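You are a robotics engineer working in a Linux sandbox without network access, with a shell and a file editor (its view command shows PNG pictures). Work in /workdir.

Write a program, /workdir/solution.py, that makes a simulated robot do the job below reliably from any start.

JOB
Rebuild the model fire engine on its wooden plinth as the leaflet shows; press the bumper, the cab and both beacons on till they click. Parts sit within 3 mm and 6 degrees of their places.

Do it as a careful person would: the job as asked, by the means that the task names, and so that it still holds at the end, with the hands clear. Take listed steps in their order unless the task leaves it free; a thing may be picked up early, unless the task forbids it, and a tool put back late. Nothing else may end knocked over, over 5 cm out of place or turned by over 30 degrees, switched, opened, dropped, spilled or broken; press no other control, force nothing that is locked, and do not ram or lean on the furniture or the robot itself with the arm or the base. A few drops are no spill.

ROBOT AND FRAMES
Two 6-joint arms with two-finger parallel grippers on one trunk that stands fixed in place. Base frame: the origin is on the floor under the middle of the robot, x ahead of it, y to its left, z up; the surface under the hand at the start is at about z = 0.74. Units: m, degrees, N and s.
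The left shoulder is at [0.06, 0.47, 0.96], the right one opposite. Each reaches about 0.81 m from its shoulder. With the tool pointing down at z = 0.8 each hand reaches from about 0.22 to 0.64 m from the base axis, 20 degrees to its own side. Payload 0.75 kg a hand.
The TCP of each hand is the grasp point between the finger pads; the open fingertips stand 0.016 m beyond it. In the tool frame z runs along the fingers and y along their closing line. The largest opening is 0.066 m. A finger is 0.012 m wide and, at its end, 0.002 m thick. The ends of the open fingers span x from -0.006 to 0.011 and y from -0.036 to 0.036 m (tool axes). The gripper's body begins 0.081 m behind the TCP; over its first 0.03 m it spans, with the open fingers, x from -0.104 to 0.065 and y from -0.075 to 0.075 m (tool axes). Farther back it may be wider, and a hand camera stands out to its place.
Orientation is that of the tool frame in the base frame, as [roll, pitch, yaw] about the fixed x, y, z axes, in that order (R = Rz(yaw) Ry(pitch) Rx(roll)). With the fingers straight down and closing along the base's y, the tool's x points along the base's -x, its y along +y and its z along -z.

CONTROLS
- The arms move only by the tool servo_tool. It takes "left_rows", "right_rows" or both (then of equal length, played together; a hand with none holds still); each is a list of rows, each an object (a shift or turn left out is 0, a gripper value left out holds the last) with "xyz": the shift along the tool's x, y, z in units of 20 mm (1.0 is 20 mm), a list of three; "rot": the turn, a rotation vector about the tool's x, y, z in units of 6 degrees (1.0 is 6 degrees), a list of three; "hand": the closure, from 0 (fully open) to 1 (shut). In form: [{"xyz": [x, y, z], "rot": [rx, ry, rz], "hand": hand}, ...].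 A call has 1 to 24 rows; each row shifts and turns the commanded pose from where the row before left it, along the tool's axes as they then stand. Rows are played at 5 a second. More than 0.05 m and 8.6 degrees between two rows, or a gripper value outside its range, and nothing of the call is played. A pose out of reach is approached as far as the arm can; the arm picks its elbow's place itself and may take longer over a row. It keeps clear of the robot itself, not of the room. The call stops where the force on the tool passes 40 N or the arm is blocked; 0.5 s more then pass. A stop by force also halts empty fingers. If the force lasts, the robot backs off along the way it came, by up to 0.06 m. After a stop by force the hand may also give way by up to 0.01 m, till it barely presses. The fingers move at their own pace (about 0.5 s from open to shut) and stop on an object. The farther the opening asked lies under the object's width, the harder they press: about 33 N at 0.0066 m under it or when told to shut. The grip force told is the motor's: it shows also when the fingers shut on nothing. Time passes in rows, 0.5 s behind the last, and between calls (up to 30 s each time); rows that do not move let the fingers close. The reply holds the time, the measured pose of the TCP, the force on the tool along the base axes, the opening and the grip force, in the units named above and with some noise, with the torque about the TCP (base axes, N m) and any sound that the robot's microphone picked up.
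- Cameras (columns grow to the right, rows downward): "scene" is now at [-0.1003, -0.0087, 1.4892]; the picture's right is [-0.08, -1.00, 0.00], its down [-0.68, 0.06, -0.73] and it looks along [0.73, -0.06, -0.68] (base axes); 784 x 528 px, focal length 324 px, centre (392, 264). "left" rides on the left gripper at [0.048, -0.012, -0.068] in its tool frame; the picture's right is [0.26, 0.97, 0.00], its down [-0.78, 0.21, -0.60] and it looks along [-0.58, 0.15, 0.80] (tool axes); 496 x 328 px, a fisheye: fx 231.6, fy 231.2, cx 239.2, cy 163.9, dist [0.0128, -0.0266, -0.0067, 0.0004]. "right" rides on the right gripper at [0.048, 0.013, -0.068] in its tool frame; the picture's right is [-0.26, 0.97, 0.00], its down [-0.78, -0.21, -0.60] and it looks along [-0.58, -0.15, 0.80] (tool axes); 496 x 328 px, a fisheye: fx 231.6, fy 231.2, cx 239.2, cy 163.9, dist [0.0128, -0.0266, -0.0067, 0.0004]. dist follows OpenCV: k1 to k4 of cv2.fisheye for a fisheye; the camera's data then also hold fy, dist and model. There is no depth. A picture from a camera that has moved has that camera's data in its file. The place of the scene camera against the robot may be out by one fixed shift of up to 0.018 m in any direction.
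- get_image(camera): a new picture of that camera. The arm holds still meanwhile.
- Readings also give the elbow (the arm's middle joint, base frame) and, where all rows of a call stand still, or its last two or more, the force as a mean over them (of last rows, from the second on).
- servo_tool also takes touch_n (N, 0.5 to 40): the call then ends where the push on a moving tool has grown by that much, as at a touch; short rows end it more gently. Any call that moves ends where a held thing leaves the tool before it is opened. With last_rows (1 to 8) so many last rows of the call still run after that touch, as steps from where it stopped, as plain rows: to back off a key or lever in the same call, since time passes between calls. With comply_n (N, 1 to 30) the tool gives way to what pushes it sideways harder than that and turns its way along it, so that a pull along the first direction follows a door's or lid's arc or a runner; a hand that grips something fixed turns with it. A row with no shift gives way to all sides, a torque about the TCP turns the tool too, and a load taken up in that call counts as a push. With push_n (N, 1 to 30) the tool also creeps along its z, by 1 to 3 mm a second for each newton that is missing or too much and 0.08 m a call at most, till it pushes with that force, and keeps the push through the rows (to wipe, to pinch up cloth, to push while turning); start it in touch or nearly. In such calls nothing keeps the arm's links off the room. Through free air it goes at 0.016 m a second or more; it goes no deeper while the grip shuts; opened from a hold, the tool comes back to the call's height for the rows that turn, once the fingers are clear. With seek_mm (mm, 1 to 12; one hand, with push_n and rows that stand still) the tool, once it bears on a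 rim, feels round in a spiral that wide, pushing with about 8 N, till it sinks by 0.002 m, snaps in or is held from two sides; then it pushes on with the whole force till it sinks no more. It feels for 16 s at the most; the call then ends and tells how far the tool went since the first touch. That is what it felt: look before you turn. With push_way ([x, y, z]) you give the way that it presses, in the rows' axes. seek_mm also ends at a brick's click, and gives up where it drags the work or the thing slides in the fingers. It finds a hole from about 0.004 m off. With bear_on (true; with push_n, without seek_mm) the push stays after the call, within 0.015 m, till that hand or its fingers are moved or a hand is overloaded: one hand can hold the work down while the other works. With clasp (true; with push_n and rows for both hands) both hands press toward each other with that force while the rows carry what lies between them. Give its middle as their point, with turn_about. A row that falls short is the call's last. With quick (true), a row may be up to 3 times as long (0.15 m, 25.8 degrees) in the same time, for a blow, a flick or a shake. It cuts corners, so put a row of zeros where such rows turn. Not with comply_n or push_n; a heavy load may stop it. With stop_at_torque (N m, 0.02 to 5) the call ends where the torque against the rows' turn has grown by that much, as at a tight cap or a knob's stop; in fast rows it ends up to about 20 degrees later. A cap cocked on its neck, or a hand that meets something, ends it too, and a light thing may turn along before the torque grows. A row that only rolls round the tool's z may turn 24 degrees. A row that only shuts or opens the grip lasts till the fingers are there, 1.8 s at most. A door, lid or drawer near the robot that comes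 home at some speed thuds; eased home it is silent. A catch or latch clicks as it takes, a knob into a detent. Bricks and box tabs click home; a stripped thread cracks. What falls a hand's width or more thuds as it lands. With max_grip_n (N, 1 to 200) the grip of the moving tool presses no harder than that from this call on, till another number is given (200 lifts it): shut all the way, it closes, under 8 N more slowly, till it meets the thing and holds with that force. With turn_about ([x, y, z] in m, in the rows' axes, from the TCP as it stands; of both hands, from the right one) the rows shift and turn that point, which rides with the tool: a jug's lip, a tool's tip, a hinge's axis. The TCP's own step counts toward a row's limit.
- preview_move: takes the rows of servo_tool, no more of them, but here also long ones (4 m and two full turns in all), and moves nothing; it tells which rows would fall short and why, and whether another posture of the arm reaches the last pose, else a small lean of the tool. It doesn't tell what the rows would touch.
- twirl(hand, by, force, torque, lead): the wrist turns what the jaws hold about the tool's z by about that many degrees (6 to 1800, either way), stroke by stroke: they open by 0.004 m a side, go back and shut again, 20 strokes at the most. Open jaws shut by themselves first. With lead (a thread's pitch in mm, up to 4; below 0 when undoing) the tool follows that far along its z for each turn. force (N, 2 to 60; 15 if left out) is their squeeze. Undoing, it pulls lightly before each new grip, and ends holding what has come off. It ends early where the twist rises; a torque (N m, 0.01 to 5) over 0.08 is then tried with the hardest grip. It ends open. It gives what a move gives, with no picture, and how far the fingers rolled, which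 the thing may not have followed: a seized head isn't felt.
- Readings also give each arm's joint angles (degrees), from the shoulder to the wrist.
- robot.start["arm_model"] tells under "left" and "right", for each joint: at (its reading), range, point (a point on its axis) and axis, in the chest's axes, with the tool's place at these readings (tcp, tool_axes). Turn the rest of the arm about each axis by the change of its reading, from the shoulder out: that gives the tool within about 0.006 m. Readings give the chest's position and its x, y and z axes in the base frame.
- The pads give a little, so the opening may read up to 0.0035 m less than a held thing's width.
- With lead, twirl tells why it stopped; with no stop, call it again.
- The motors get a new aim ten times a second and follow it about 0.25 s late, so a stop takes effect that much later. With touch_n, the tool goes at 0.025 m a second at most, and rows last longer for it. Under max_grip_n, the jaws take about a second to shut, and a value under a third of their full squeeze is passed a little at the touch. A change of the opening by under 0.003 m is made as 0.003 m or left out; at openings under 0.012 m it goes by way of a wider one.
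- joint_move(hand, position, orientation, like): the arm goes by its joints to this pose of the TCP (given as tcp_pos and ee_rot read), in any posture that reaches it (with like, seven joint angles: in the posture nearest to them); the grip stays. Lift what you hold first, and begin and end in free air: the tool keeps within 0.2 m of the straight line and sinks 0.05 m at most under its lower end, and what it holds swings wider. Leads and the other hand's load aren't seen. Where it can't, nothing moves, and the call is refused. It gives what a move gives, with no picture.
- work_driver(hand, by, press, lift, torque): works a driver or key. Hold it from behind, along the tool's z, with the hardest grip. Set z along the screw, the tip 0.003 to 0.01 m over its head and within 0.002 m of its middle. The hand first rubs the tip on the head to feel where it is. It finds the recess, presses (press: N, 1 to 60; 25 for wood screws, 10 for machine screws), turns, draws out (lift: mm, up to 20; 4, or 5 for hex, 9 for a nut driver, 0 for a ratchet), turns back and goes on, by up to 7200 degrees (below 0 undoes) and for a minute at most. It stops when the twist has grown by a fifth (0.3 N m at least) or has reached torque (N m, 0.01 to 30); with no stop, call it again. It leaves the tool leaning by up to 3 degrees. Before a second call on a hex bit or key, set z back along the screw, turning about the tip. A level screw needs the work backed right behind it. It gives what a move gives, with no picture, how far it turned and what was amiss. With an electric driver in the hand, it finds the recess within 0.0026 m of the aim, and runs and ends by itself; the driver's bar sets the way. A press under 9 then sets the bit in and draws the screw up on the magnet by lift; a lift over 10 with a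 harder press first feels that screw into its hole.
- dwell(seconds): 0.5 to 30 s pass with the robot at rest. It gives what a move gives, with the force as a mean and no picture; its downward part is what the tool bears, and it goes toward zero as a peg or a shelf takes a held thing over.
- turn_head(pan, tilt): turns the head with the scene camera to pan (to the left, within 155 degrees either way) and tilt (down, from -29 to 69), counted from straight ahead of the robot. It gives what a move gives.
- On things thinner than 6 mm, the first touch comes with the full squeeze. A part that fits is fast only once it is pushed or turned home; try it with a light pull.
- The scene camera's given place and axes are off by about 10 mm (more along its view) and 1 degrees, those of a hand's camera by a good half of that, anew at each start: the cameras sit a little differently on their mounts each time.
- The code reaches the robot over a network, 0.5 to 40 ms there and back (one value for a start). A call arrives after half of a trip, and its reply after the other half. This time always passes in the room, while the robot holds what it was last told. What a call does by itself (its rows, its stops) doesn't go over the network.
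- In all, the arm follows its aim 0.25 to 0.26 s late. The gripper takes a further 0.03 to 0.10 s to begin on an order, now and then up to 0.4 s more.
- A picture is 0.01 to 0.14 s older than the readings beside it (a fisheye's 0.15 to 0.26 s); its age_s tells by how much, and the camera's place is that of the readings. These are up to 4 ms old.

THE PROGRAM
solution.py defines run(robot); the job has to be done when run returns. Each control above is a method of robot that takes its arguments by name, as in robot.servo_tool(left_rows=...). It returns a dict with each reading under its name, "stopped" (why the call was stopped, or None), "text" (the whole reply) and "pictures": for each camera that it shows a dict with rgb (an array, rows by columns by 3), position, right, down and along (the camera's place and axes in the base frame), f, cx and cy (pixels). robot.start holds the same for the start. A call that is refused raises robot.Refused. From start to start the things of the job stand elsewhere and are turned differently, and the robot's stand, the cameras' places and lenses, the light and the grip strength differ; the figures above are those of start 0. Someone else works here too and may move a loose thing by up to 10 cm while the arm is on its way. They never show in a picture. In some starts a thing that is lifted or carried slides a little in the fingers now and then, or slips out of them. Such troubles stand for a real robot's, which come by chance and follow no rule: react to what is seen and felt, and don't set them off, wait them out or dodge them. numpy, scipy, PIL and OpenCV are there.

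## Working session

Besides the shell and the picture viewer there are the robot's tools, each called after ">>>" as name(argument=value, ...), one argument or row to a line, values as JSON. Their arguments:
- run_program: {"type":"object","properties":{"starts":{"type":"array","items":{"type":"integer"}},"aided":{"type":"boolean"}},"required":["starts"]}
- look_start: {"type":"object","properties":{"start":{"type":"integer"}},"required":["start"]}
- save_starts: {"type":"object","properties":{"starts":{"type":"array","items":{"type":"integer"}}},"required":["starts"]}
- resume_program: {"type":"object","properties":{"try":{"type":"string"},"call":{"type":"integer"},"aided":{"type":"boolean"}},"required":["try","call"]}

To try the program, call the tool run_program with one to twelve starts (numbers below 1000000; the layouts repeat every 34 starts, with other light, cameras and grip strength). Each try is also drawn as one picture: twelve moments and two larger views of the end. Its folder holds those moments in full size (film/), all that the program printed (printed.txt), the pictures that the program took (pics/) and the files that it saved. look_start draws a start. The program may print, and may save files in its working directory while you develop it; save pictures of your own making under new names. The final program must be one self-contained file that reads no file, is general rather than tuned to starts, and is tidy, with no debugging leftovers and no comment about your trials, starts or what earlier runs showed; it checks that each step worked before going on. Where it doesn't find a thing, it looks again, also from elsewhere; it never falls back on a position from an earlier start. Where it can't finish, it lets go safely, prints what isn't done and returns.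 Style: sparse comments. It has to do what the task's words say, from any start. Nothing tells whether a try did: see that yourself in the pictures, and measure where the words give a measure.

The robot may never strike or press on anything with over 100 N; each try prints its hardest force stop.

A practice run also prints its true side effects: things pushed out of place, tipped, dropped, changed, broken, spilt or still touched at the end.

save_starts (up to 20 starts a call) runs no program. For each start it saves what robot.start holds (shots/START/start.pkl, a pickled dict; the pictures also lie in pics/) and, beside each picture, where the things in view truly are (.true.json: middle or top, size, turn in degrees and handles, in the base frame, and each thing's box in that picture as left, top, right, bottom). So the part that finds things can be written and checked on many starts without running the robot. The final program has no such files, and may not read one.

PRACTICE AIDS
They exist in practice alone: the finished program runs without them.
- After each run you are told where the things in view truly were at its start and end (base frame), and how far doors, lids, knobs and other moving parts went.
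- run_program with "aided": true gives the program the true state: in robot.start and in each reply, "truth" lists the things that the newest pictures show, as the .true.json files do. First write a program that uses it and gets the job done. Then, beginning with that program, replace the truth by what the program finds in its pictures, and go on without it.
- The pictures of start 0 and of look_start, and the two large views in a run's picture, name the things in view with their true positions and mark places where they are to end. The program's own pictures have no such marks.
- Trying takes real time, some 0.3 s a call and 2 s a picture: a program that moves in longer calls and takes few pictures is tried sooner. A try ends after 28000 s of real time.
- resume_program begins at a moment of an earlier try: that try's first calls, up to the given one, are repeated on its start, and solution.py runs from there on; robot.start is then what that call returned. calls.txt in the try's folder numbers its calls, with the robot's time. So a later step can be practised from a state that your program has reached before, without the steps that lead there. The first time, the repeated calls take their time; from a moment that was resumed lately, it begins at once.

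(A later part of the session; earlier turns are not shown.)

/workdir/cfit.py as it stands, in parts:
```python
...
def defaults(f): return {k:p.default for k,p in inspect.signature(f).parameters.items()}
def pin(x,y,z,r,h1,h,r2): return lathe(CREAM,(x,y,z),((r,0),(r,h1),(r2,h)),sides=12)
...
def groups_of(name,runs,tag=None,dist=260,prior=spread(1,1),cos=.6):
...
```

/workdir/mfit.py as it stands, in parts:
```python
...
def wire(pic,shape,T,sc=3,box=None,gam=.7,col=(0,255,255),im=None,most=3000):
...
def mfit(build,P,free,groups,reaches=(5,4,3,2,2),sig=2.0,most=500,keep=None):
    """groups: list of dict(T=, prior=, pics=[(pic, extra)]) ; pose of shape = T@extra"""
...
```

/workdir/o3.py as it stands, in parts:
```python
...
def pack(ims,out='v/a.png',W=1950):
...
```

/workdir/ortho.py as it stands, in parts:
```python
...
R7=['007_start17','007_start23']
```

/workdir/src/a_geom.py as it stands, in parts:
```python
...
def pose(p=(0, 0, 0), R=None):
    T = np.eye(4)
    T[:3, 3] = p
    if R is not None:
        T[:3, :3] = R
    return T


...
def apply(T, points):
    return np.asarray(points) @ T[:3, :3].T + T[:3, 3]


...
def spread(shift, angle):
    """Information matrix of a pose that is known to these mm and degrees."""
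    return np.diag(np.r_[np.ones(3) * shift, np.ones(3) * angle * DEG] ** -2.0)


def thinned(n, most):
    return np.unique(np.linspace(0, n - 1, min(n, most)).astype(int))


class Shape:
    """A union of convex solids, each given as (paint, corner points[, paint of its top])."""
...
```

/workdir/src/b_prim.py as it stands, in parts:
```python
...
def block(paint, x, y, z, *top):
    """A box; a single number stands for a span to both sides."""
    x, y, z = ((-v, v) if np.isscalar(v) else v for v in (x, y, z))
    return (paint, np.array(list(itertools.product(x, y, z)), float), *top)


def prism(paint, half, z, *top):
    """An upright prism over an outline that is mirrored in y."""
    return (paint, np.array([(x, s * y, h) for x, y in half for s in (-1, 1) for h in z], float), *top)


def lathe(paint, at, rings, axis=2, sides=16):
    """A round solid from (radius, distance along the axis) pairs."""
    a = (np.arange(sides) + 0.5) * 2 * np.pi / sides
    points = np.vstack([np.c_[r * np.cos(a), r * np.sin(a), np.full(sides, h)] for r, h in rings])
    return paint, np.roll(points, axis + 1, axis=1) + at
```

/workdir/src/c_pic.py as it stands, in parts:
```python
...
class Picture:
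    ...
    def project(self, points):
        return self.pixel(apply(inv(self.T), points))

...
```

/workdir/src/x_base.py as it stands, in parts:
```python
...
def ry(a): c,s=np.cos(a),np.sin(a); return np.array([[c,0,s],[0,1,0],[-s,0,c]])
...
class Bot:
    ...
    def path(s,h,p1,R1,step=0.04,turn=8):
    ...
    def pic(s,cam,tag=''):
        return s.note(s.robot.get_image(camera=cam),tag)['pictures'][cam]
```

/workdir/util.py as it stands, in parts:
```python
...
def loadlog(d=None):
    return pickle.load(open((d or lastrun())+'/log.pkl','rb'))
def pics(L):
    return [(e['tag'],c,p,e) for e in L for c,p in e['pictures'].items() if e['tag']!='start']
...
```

View /workdir/v/b.png

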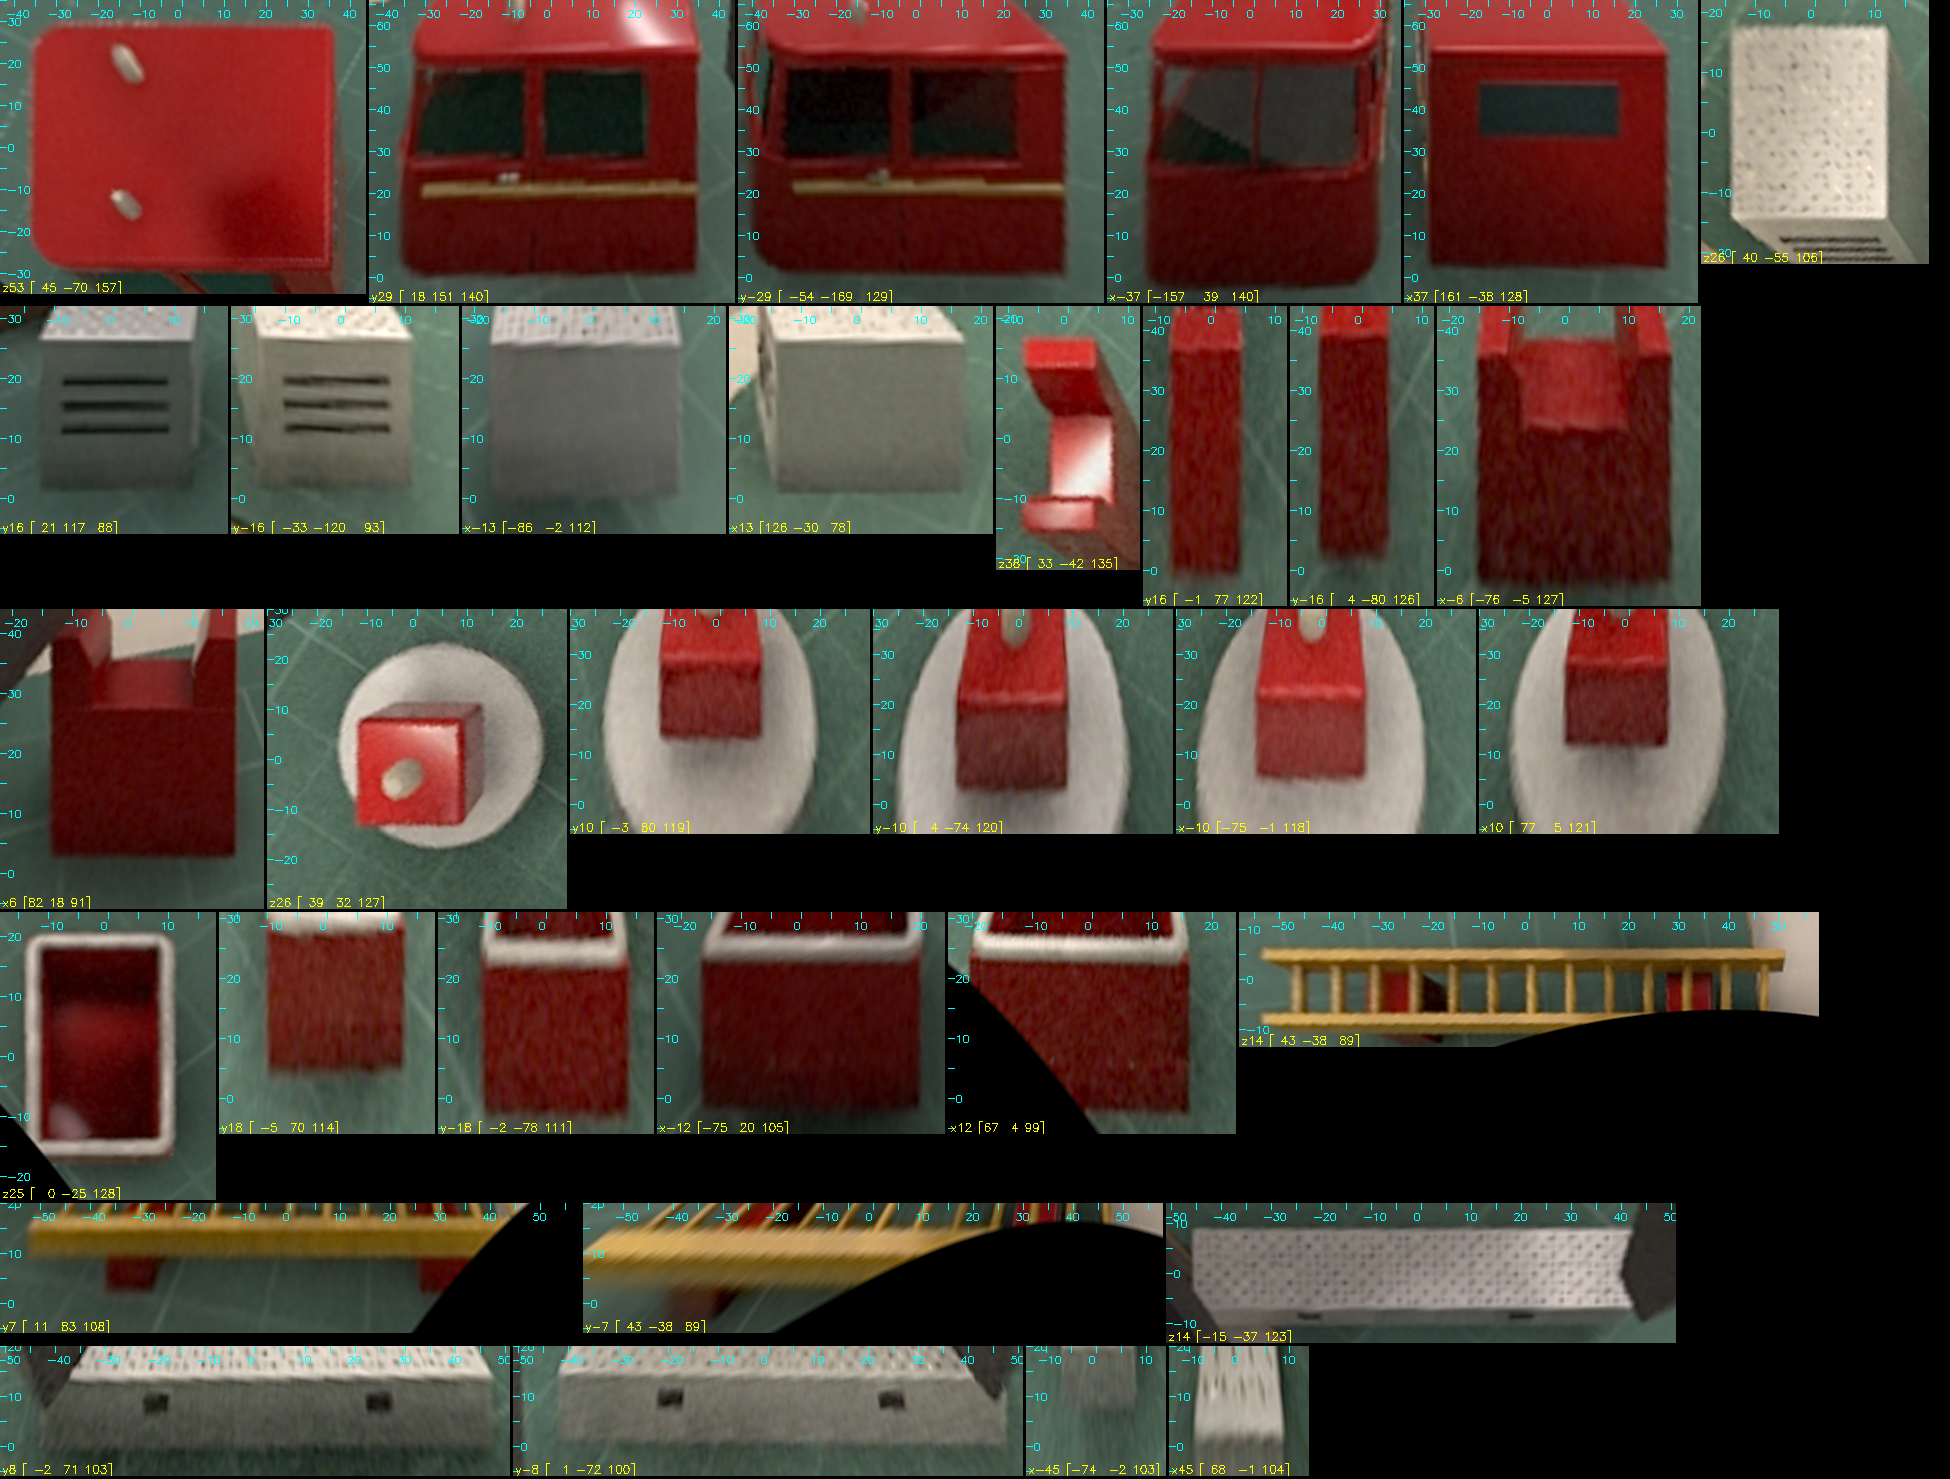

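View /workdir/v/c.png

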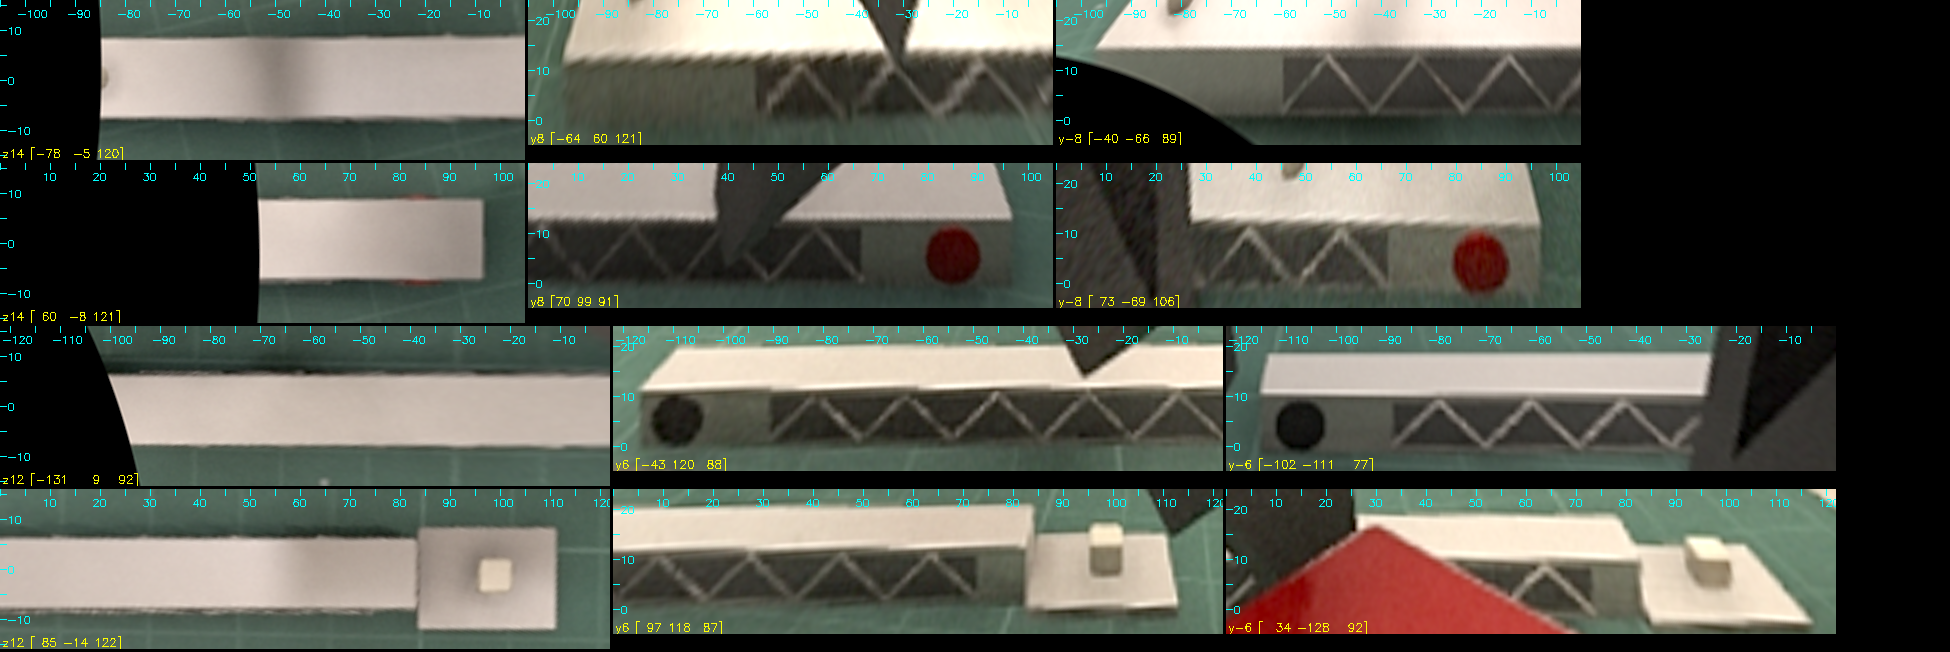

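```bash
cd /workdir; cat > pfit.py <<'E'
from cfit import *
from o3 import pack
def bumper(x0=-11.5,xe=-8,x1=11.5,y=38.5,z=10,px=7,py=10,qx=0,qy=31,sx=0,sy=-31,sa=2.5,sh=6.5,c0=-6,c1=1,cy=21,r=2.2,h=7):
    return [prism(CHROME,((x0,0.01),(xe,y),(x1,y)),(0,z)),block(CREAM,(c0,c1),cy,(z-1,z+.2)),block(CREAM,(sx-sa,sx+sa),(sy-sa,sy+sa),(z,z+sh))]+[pin(a,b,z,r,h-2.3,h,r-1.2) for a,b in((px,py),(px,-py),(qx,qy))]
def panel(x0=-4,x1=4,y=20,z=19,ly=13,lz=11,lw=6,lh=3.2,gy=5,g0=3,g1=17):
    return [block(RED,(x0,x1),y,(0,z),CHROME),block(CHROME,(x0-.3,x0+1),gy,(g0,g1))]+[block(CHROME,(x0-.5,x0+1),(s*ly-lw,s*ly+lw),(lz-lh,lz+lh)) for s in(-1,1)]
def siren(b0=-6,b1=6,by=6,bz=8,cz=13.5,r=5.3,x0=-6.5,x1=2,x2=5.5,r2=3.5,x3=7.5,lr=4.8,lx=-7.5):
    return [block(CHROME,(b0,b1),by,(0,bz)),lathe(CHROME,(0,0,cz),((r,x0),(r,x1),(r2,x2),(1,x3)),0),lathe(RED,(0,0,cz),((lr-1,lx),(lr,x0+.1)),0)]
def bell(r0=6.5,z0=1.5,r1=5.3,z1=4,z2=11,r3=3,z3=14,k=1.2,z4=17):
    return [lathe(BRASS,(0,0,0),((r0,0),(r0,z0),(r1,z1))),lathe(BRASS,(0,0,0),((r1,z1-1),(r1,z2),(r3,z3))),lathe(BRASS,(0,0,0),((k,z3-1),(k,z4)),sides=8)]
def beacon(r0=6,z1=8,r2=5,z2=11.5,r3=2.5,z3=13.7):
    return [lathe(AMBER,(0,0,0),((r0,0),(r0,z1),(r2,z2),(r3,z3)))]
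def interior(x0=-21.5,d1=-16,dy=21,dz=25,fz=2,s0=-5,s1=19,sy=22,sz=12,b0=16,b1=21.5,by=22,bz=32,wx=-9,wy=-11,wz=31,wr=7):
    return [block(BLACK,(x0,d1),dy,(0,dz)),block(BLACK,(x0+.01,s0+1),dy-.01,(0,fz)),block(SEAT,(s0,s1),sy,(0,sz)),block(SEAT,(b0,b1),by,(sz-1,bz)),
       (CREAM,apply(pose((wx,wy,wz),ry(.6)),lathe(0,(0,0,0),((wr,-.6),(wr,.6)))[1]))]
def cab(x0=-37.5,x1=37,y=29,c=9,z1=27,t0=-34,z=53,px=-11,py=16,h=7,r=2.4,w0=28,w1=48,a0=-28,a1=-4,b0=1,b1=24,ry_=16,r0=33,r1=45,fy=21):
    def ring(x0,z): return [(x,s*b,z) for x,b in ((x0,y-c),(x0+c*.134,y-c*.5),(x0+c*.5,y-c*.134),(x0+c,y),(x1,y)) for s in(-1,1)]
    return [(RED,np.array(ring(x0,0)+ring(x0,z1)+ring(t0,z))),block(GLASS,(a0,a1),y+.1,(w0,w1)),block(GLASS,(b0,b1),y+.1,(w0,w1)),block(GLASS,(x1-1,x1+.1),ry_,(r0,r1)),
        (GLASS,np.array([(x0+(t0-x0)*(w-z1)/(z-z1)+d,s*fy,w) for w in (w0,w1) for d in (-.1,1) for s in (-1,1)])),block(YELLOW,(-30,x1-.1),y+.2,(19,21.5))]+[pin(px,s*py,z,r,h-2.3,h,r-1.2) for s in(-1,1)]
def cradle(x=6,y=16,z=38,iy=9,iz=26):
    return [block(RED,x,y,(0,iz)),block(RED,x,(iy,y),(0,z)),block(RED,x,(-y,-iy),(0,z))]
def cover(x=13,y=16,z=26,lx=9,l0=10,l1=20):
    return [block(GREY,x,y,(0,z))]+[block(BLACK,lx,y+.1,(h-.6,h+.6)) for h in (l0+.6,(l0+l1)/2,l1-.6)]
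def ladder(x=52,y1=7.5,y0=5.3,z0=9,z1=14,f=32,fx=5,fy=5,fz=9,pitch=7.8,rz_=12,rr=.9):
    return [block(YELLOW,x,(s*y0,s*y1),(z0,z1)) for s in(-1,1)]+[block(RED,(s*f-fx,s*f+fx),fy,(0,fz)) for s in(-1,1)]+[block(YELLOW,(k*pitch-rr,k*pitch+rr),y0+.5,(rz_-rr,rz_+rr)) for k in range(-6,7)]
def locker(x=45,y=8,z=14,lx=22,lw=2.3,l0=7,l1=11):
    return [block(GREY,x,y,(0,z))]+[block(BLACK,(s*lx-lw,s*lx+lw),y+.1,(l0,l1)) for s in(-1,1)]
def turret(r=24,z0=6,bx=0,by=0,a=10.5,b=10.5,z1=25,px=0,py=0,pr=3,h=8):
    return [lathe(GREY,(0,0,0),((r,0),(r,z0)),sides=32),block(RED,(bx-a,bx+a),(by-b,by+b),(z0-1,z1)),pin(px,py,z1,pr,h-2.5,h,pr-1.4)]
def mboom(x=97,y=8,z=14,p0=-85,p1=42,r=2.4,h=7,d=85,dz=6.5,dr=5.3,l0=-60,l1=67,m0=1.5,m1=12):
    return [block(WHITE,x,y,(0,z)),lathe(RED,(d,0,dz),((dr,-y-.4),(dr,y+.4)),1),block(BLACK,(l0,l1),y+.1,(m0,m1))]+[pin(p,0,z,r,h-2.3,h,r-1.2) for p in(p0,p1)]
def bboom(x0=-114,x1=83,y=7,z=11,x2=114,py=11,pz=3,px=100,pa=3,ph=7,d=-106,dz=5.5,dr=4.8,l0=-87,l1=73,m0=1.5,m1=9.5):
    return [block(WHITE,(x0,x1),y,(0,z)),block(WHITE,(x1-.5,x2),py,(0,pz)),block(CREAM,(px-pa,px+pa),pa,(pz-1,pz+ph)),lathe(BLACK,(d,0,dz),((dr,-y-.4),(dr,y+.4)),1),block(BLACK,(l0,l1),y+.1,(m0,m1))]
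def basket(x=12,y=18,z=25,t=2,f=9,z0=23):
    return [block(RED,x-.1,y-.1,(0,f))]+[b for s in(-1,1) for p,zz,e in((RED,(0,z0),0),(WHITE,(z0,z),.1)) for b in (block(p,(s*(x-t-e),s*(x+e)),y+e,zz),block(p,x+e,(s*(y-t-e),s*(y+e)),zz))]
M={'front bumper':(bumper,('x1',)),'headlight panel':(panel,('x1',)),'siren':(siren,('lx',)),'brass bell':(bell,()),'amber beacon 0':(beacon,()),'cab interior':(interior,('x0',)),'fire engine cab':(cab,('x0',)),
 'boom cradle':(cradle,()),'engine cover':(cover,()),'yellow ladder':(ladder,()),'tool locker':(locker,()),'boom turret':(turret,()),'main boom':(mboom,()),'basket boom':(bboom,('x0',)),'rescue basket':(basket,())}
def crop(pic,S,T,size=240):
    uv=pic.project(apply(T,S.corners)); c=(uv.min(0)+uv.max(0))/2; half=max(np.ptp(uv,axis=0).max()/2+5,22); half=min(half,110)
    sc=size/2/half; im=wire(pic,S,T,sc=sc); c=(c+.5)*sc
    return cv2.getRectSubPix(im,(size,size),(float(int(c[0]))+.5,float(int(c[1]))+.5))[::-1,::-1].copy()
if __name__=='__main__':
    ims=[]; RES=pickle.load(open('v/parts.pkl','rb')) if os.path.exists('v/parts.pkl') else {}
    for name,(f,fixed) in M.items():
        if sys.argv[1:] and f.__name__ not in sys.argv[1:]: continue
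        G=groups_of(name,R7,dist=200 if 'cab'==f.__name__ or 'boom' in f.__name__ else 150,prior=spread(4,3),cos=.55 if 'boom' in f.__name__ else .75)
        if f is beacon: G+=groups_of('amber beacon 1',R7,dist=150,prior=spread(4,3),cos=.75)
        G=[g for g in G if g['pics']]; P=defaults(f)
        print(f.__name__,[(len(g['pics']),g['tilt']) for g in G],end=' ')
        mfit(f,P,[],G,reaches=(9,6,4),most=200)
        P=mfit(f,P,[k for k in P if k not in fixed],G,reaches=(5,4,3,2,2),sig=1.5,most=300)
        RES[name]=(P,[(g['T'],[(v['run'],v['i']) for v in g['v']]) for g in G])
        S=Shape(f(**P),.5); c=[(p,g['T']) for g in G for (p,_),v in zip(g['pics'],g['v']) if v['tag'].startswith(name[:12])]
        ims+=[crop(c[i][0],S,c[i][1]) for i in thinned(len(c),4 if not sys.argv[1:] else 8)]
    pickle.dump(RES,open('v/parts.pkl','wb'))
    pack(ims)
E
time python pfit.py
```

```text
bumper [(9, 0)]  support 0.30
x0=-10.8, xe=-9.8, y=38.1, z=11.0, px=7.1, py=10.0, qx=-1.7?, qy=32.7?, sx=-0.4, sy=-30.2, sa=1.9, sh=7.2?, c0=-4.0, c1=0.0, cy=21.1?, r=1.6, h=7.2? support 0.45
panel [(1, 0), (7, 0)]  support 0.67
x0=-4.2, y=19.7, z=19.7, ly=13.3, lz=11.9, lw=6.4, lh=3.7, gy=5.0?, g0=3.9?, g1=16.4? support 0.68
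siren [(11, 0), (6, 0)]  support 0.45
b0=-5.2, b1=6.4, by=5.8, bz=7.1, cz=13.3, r=5.8, x0=-6.1, x1=-0.1?, x2=6.1?, r2=3.3?, x3=7.6, lr=5.0 support 0.65
bell [] Traceback (most recent call last):
  File "/workdir/pfit.py", line 50, in <module>
    mfit(f,P,[],G,reaches=(9,6,4),most=200)
    ~~~~^^^^^^^^^^^^^^^^^^^^^^^^^^^^^^^^^^^
  File "/workdir/mfit.py", line 38, in mfit
    x,info,sup=solve_edges(np.vstack(Js),np.vstack(Ps),np.vstack(Ss),prior,pull,np.geomspace(reach*.6,max(.6,reach*.25),5))
                           ~~~~~~~~~^^^^
    return _nx.concatenate(arrs, 0, dtype=dtype, casting=casting)
           ~~~~~~~~~~~~~~~^^^^^^^^^^^^^^^^^^^^^^^^^^^^^^^^^^^^^^^
ValueError: need at least one array to concatenate

real	0m3.092s
user	0m2.802s
sys	0m0.324s
```

View /workdir/v/a.png

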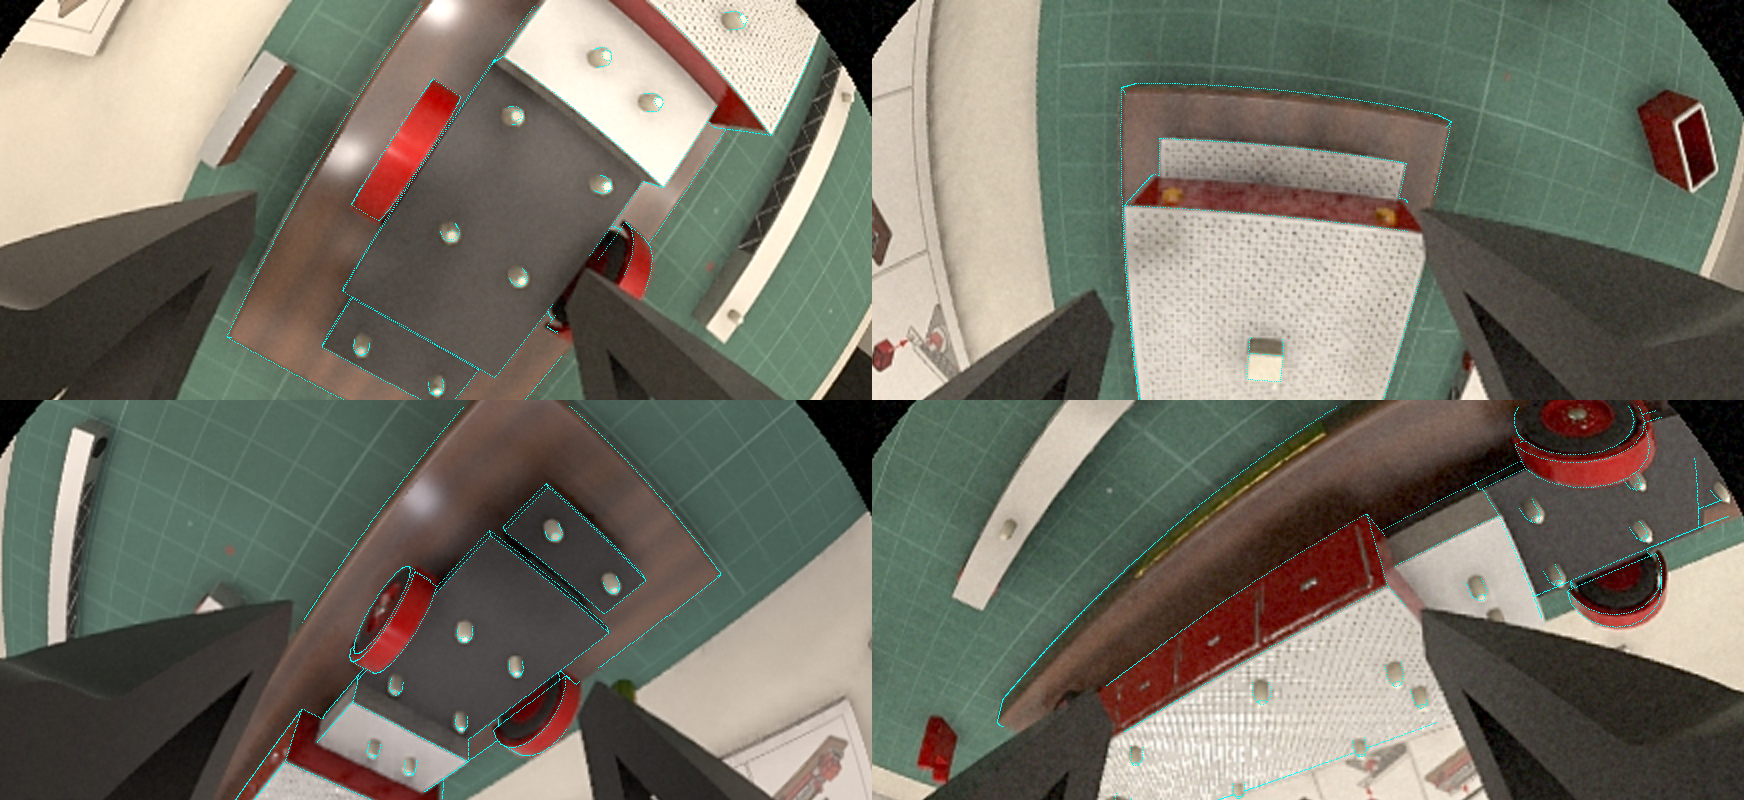

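```bash
cd /workdir; sed -i "s/dist=200 if 'cab'==f.__name__ or 'boom' in f.__name__ else 150/dist=200 if f.__name__ in('cab','bell','bumper') or 'boom' in f.__name__ else 150/; s/c=\[(p,g\['T'\]) for g in G for (p,_),v in zip(g\['pics'\],g\['v'\]) if v\['tag'\].startswith(name\[:12\])\]/c=[(p,g['T']) for g in G for (p,_),v in zip(g['pics'],g['v']) if v['tag'].startswith(name[:12]) or f is bell]/" pfit.py; time python pfit.py
```

```text
bumper [(12, 0)]  support 0.30
x0=-11.5?, xe=-10.6, y=38.1, z=11.1, px=7.2, py=10.0, qx=-1.4?, qy=32.6?, sx=-0.2, sy=-30.2, sa=1.8, sh=5.7?, c0=-3.8, c1=0.2, cy=21.1?, r=1.5, h=7.3? support 0.47
panel [(1, 0), (7, 0)]  support 0.67
x0=-4.2, y=19.7, z=19.7, ly=13.3, lz=11.9, lw=6.4, lh=3.7, gy=5.0?, g0=3.9?, g1=16.4? support 0.68
siren [(11, 0), (6, 0)]  support 0.45
b0=-5.2, b1=6.4, by=5.8, bz=7.1, cz=13.3, r=5.8, x0=-6.1, x1=-0.1?, x2=6.1?, r2=3.3?, x3=7.6, lr=5.0 support 0.65
bell [(3, 0), (1, 0)]  support 0.82
r0=6.4, z0=1.9?, r1=5.4?, z1=4.3?, z2=9.8?, r3=4.0, z3=13.4?, k=1.5?, z4=16.7? support 0.87
beacon [(9, 0), (1, 0), (10, 0), (4, 0)]  support 0.77
r0=5.7, z1=9.8?, r2=4.7?, z2=12.4?, r3=3.6?, z3=13.4? support 0.84
interior [(4, 0)]  support 0.53
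d1=-16.3, dy=20.6, dz=24.4, fz=4.0?, s0=-5.0, s1=18.2, sy=21.8, sz=12.5, b0=15.2, b1=21.1, by=21.6, bz=33.6, wx=-9.4, wy=-11.3, wz=30.4?, wr=6.7 support 0.69
cab [(3, 0), (5, 0)]  support 0.54
x1=36.6, y=28.7, c=8.1?, z1=24.7?, t0=-34.0, z=53.7, px=-9.8, py=16.1, h=6.7?, r=2.3, w0=23.5?, w1=50.2?, a0=-27.5?, a1=-4.7?, b0=1.1?, b1=24.5?, ry_=17.5?, r0=32.4?, r1=46.9?, fy=23.2? support 0.66
cradle [(5, 0), (1, 0)]  support 0.75
x=5.9, y=15.8, z=37.9, iy=8.7, iz=25.6 support 0.81
cover [(4, 0), (6, 0)]  support 0.72
x=12.9, y=16.0, z=25.9, lx=8.9?, l0=7.9, l1=20.5 support 0.75
ladder [(1, 7), (7, 0)]  support 0.67
x=51.8?, y1=7.5, y0=5.4, z0=8.8, z1=14.0, f=31.9, fx=5.5, fy=6.5, fz=7.3?, pitch=8.1, rz_=11.1, rr=0.8 support 0.79
locker [(8, 0), (6, 0)]  support 0.83
x=45.1, y=7.9, z=13.8, lx=22.2, lw=2.6, l0=7.5, l1=10.8 support 0.87
turret [(5, 0), (4, 0)]  support 0.68
r=24.0, z0=7.3, bx=0.0, by=-0.0, a=10.7, b=10.5, z1=25.6, px=-0.0, py=0.0, pr=3.1, h=7.6 support 0.79
mboom [(13, 0), (15, 0)]  support 0.68
x=97.2, y=7.9, z=13.7, p0=-85.3, p1=42.7?, r=2.5, h=7.4, d=85.3, dz=6.5, dr=5.6, l0=-59.3, l1=67.2, m0=1.3, m1=13.6 support 0.81
bboom [(22, 0), (14, 0)]  support 0.63
x1=84.7, y=6.9, z=11.8, x2=114.8, py=10.9, pz=2.8, px=100.9, pa=3.2, ph=6.8, d=-106.2, dz=5.8, dr=5.2, l0=-88.1, l1=74.8?, m0=1.5, m1=11.7 support 0.79
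basket [(6, 0), (3, 0)]  support 0.59
x=11.9, y=18.0, z=26.1, t=1.8, f=9.0?, z0=25.9 support 0.84
real	0m17.499s
user	0m16.325s
sys	0m1.241s
```

View /workdir/v/a.png

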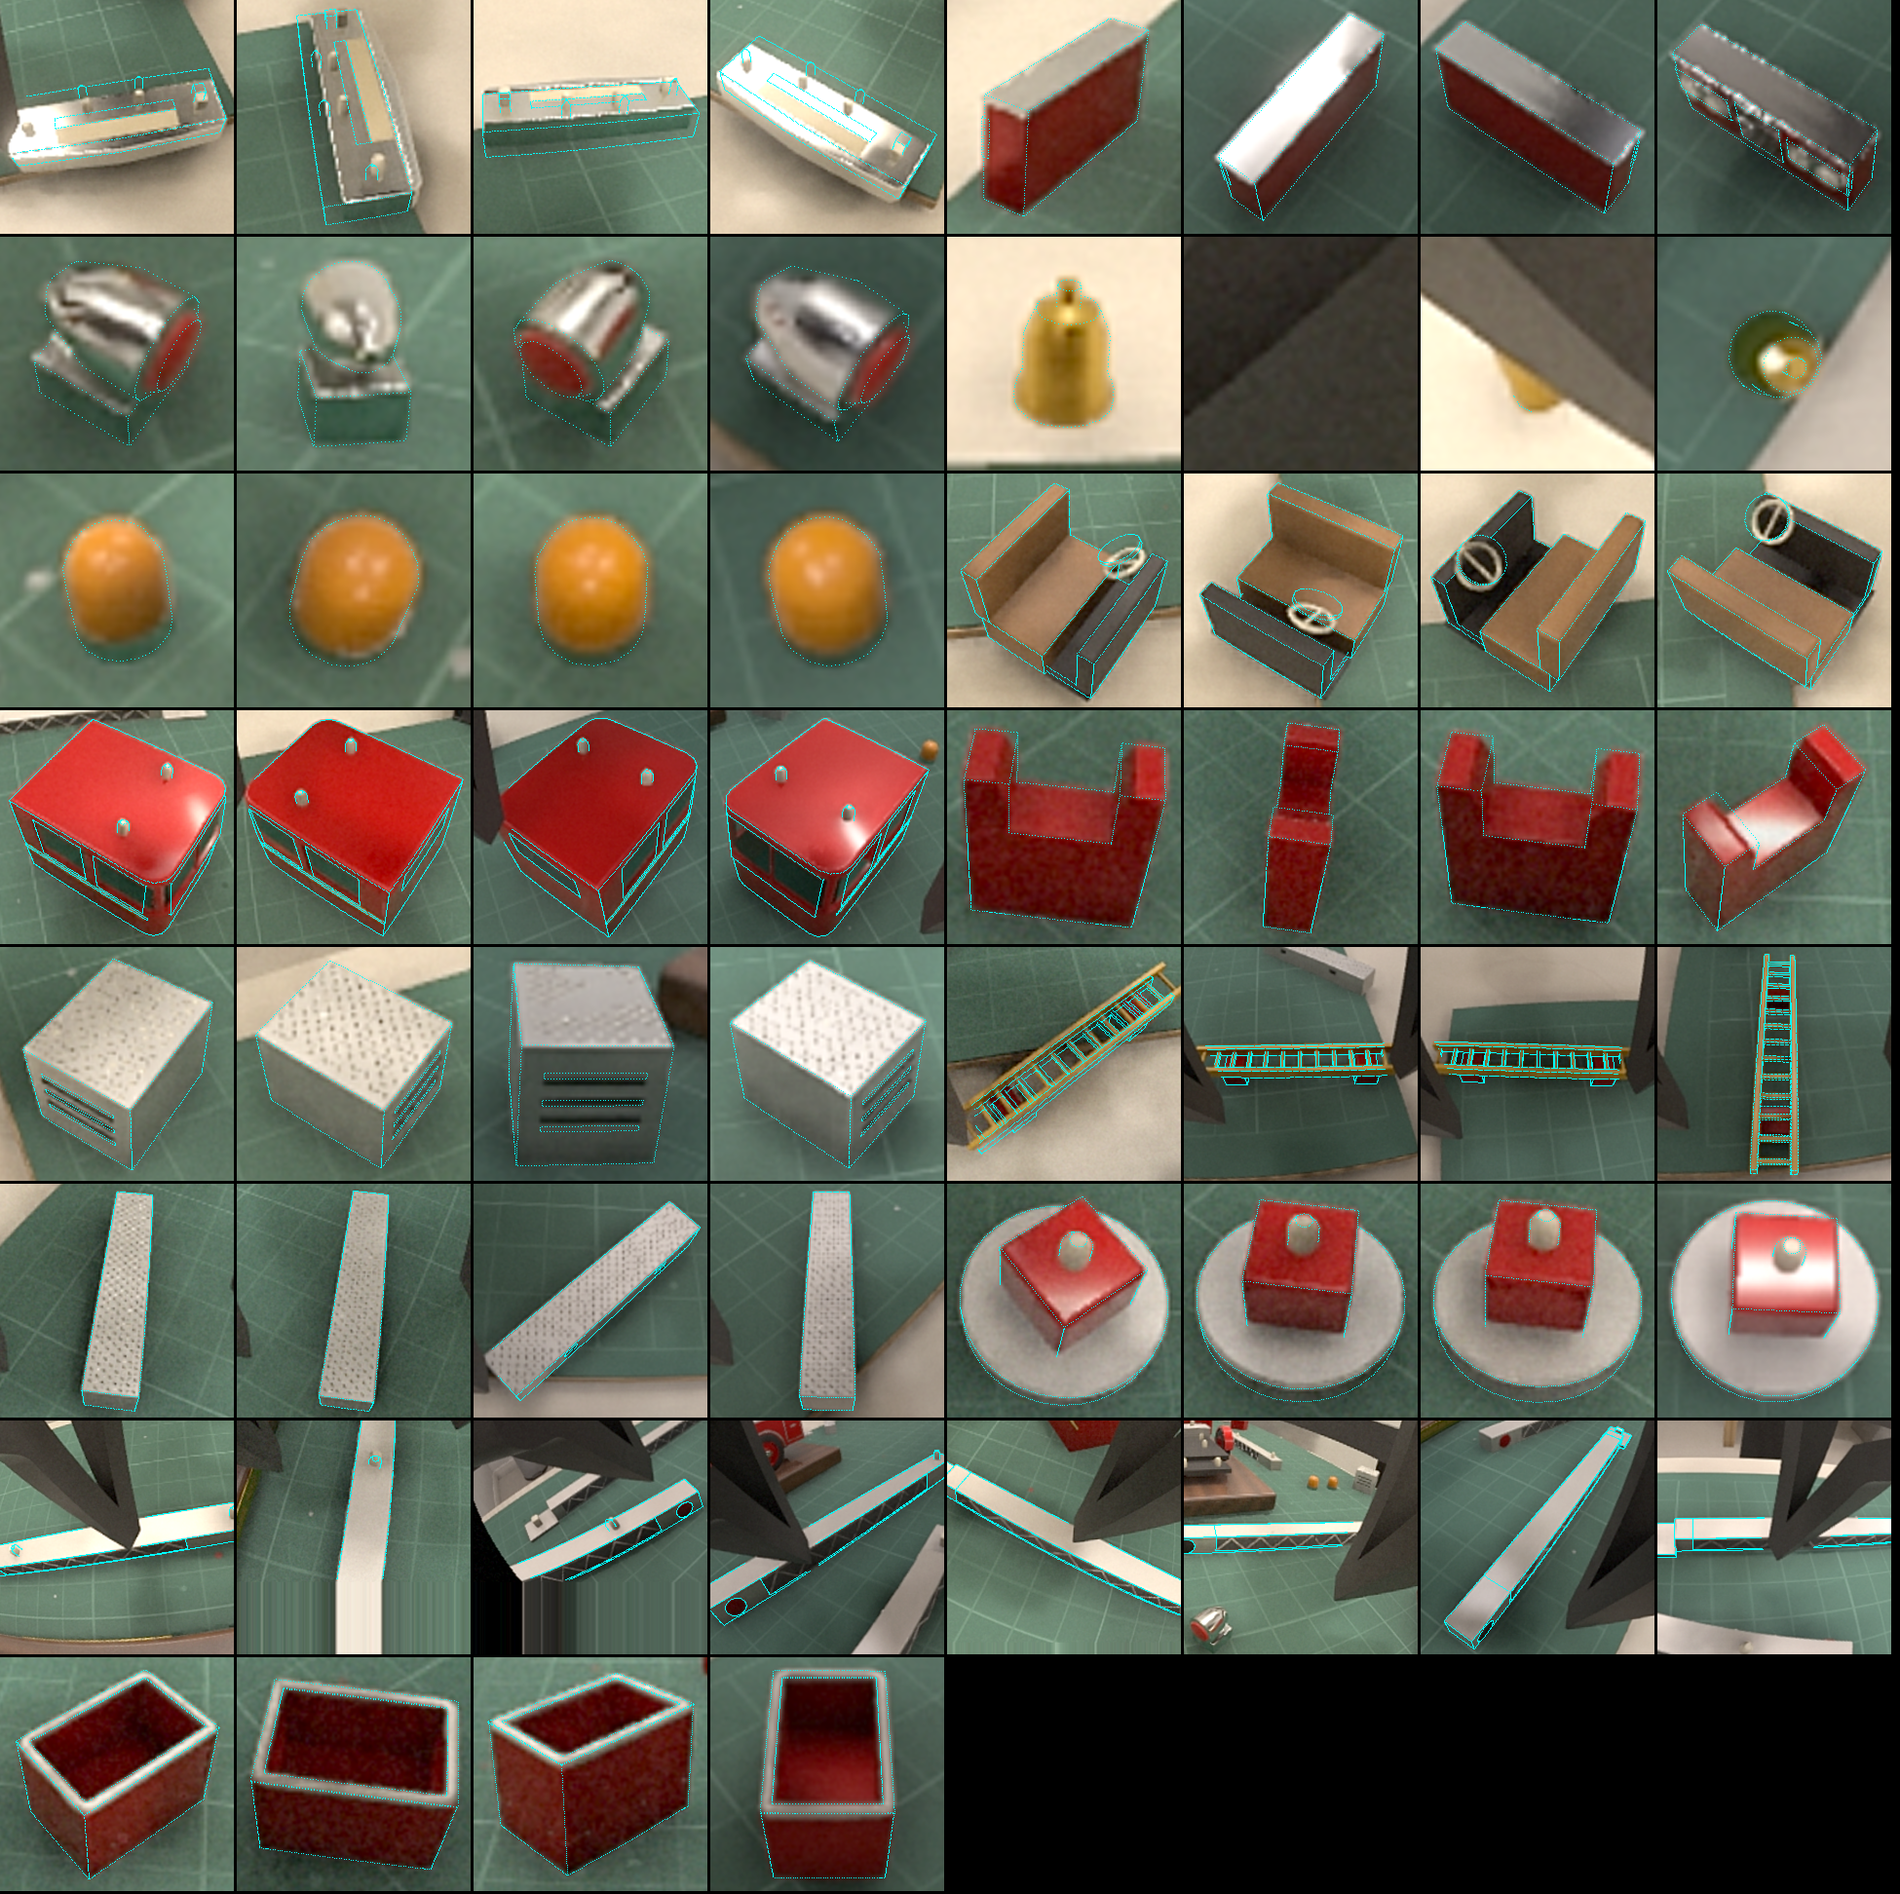

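```bash
cd /workdir; python - <<'E'
s=open('pfit.py').read()
s=s.replace("def bumper(x0=-11.5,xe=-8,x1=11.5,y=38.5,z=10,px=7,py=10,qx=0,qy=31,sx=0,sy=-31,sa=2.5,sh=6.5,c0=-6,c1=1,cy=21,r=2.2,h=7):","def bumper(x0=-11.5,xe=-7,x1=11.5,y=38.3,z=10,px=7,py=10,qx=1,qy=31,sx=1,sy=-31,sa=2.3,sh=6.5,c0=-6,c1=1,cy=21,r=2.2,h=7):")
s=s.replace("        mfit(f,P,[],G,reaches=(9,6,4),most=200)","""        if f is bumper:
            for g in G: g['T']=g['T']@pose([-4.3,-1,0]); g['prior'][2,2]=1;g['prior'][3,3]=g['prior'][4,4]=1e3
        mfit(f,P,[],G,reaches=(9,6,4) if f is not bumper else (4,3),most=200)""")
s=s.replace("def beacon(r0=6,z1=8,r2=5,z2=11.5,r3=2.5,z3=13.7):\n    return [lathe(AMBER,(0,0,0),((r0,0),(r0,z1),(r2,z2),(r3,z3)))]","def beacon(r0=5.7,z1=9.5,r2=4.7,z2=12.2,r3=2.5,z3=13.8,z0=2,rb=6):\n    return [lathe(AMBER,(0,0,0),((r0,z0),(r0,z1),(r2,z2),(r3,z3))),lathe(CHROME,(0,0,0),((rb,0),(rb,z0)))]")
s=s.replace("wx=-9,wy=-11,wz=31,wr=7","wx=-9,wy=-11,wz=27,wr=7,wa=.4").replace("ry(.6)","ry(wa)")
s=s.replace("def basket(x=12,y=18,z=25,t=2,f=9,z0=23)","def basket(x=12,y=18,z=25.5,t=2,f=9,z0=24)")
open('pfit.py','w').write(s)
E
python pfit.py bumper beacon interior siren; python - <<'E'
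from util import *
L=loadlog('runs/006_start21'); P=pics(L); print([(i,t,c) for i,(t,c,p,e) in enumerate(P)])
E
```

```text
bumper [(12, 0)]  support 0.63
x0=-11.1, xe=-8.3, y=38.1, z=10.9, px=6.3, py=9.1, qx=0.8, qy=30.2, sx=0.7, sy=-30.2, sa=1.8, sh=5.7, c0=-5.6, c1=0.9, cy=21.1, r=2.1, h=6.4 support 0.75
siren [(11, 0), (6, 0)]  support 0.45
b0=-5.2, b1=6.4, by=5.8, bz=7.1, cz=13.3, r=5.8, x0=-6.1, x1=-0.1?, x2=6.1?, r2=3.3?, x3=7.6, lr=5.0 support 0.65
beacon [(9, 0), (1, 0), (10, 0), (4, 0)]  support 0.72
r0=5.6, z1=10.3?, r2=4.5, z2=12.6?, r3=2.7?, z3=13.9?, z0=3.5, rb=5.9 support 0.85
interior [(4, 0)]  support 0.53
d1=-16.2, dy=20.6, dz=24.4, fz=3.9?, s0=-5.1, s1=18.2, sy=21.8, sz=12.5, b0=15.2, b1=21.1, by=21.6, bz=33.6, wx=-10.7, wy=-11.1, wz=26.2, wr=6.2, wa=0.8 support 0.72
[(0, 'leaf4_215', 'left'), (1, 'leaf4_130', 'left'), (2, 'leaf4_60', 'left'), (3, 'leaf3_60', 'left'), (4, 'leaf3_130', 'left'), (5, 'leaf3_215', 'left'), (6, 'leaf2_215', 'left'), (7, 'leaf2_130', 'left'), (8, 'leaf2_60', 'left'), (9, 'leaf0_215', 'right'), (10, 'leaf0_130', 'right'), (11, 'leaf0_60', 'right'), (12, 'leaf1_60', 'right'), (13, 'leaf1_130', 'right'), (14, 'leaf1_215', 'right'), (15, 'leaf2_215', 'right'), (16, 'leaf2_130', 'right'), (17, 'leaf2_60', 'right'), (18, 'scene', 'scene')]
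```

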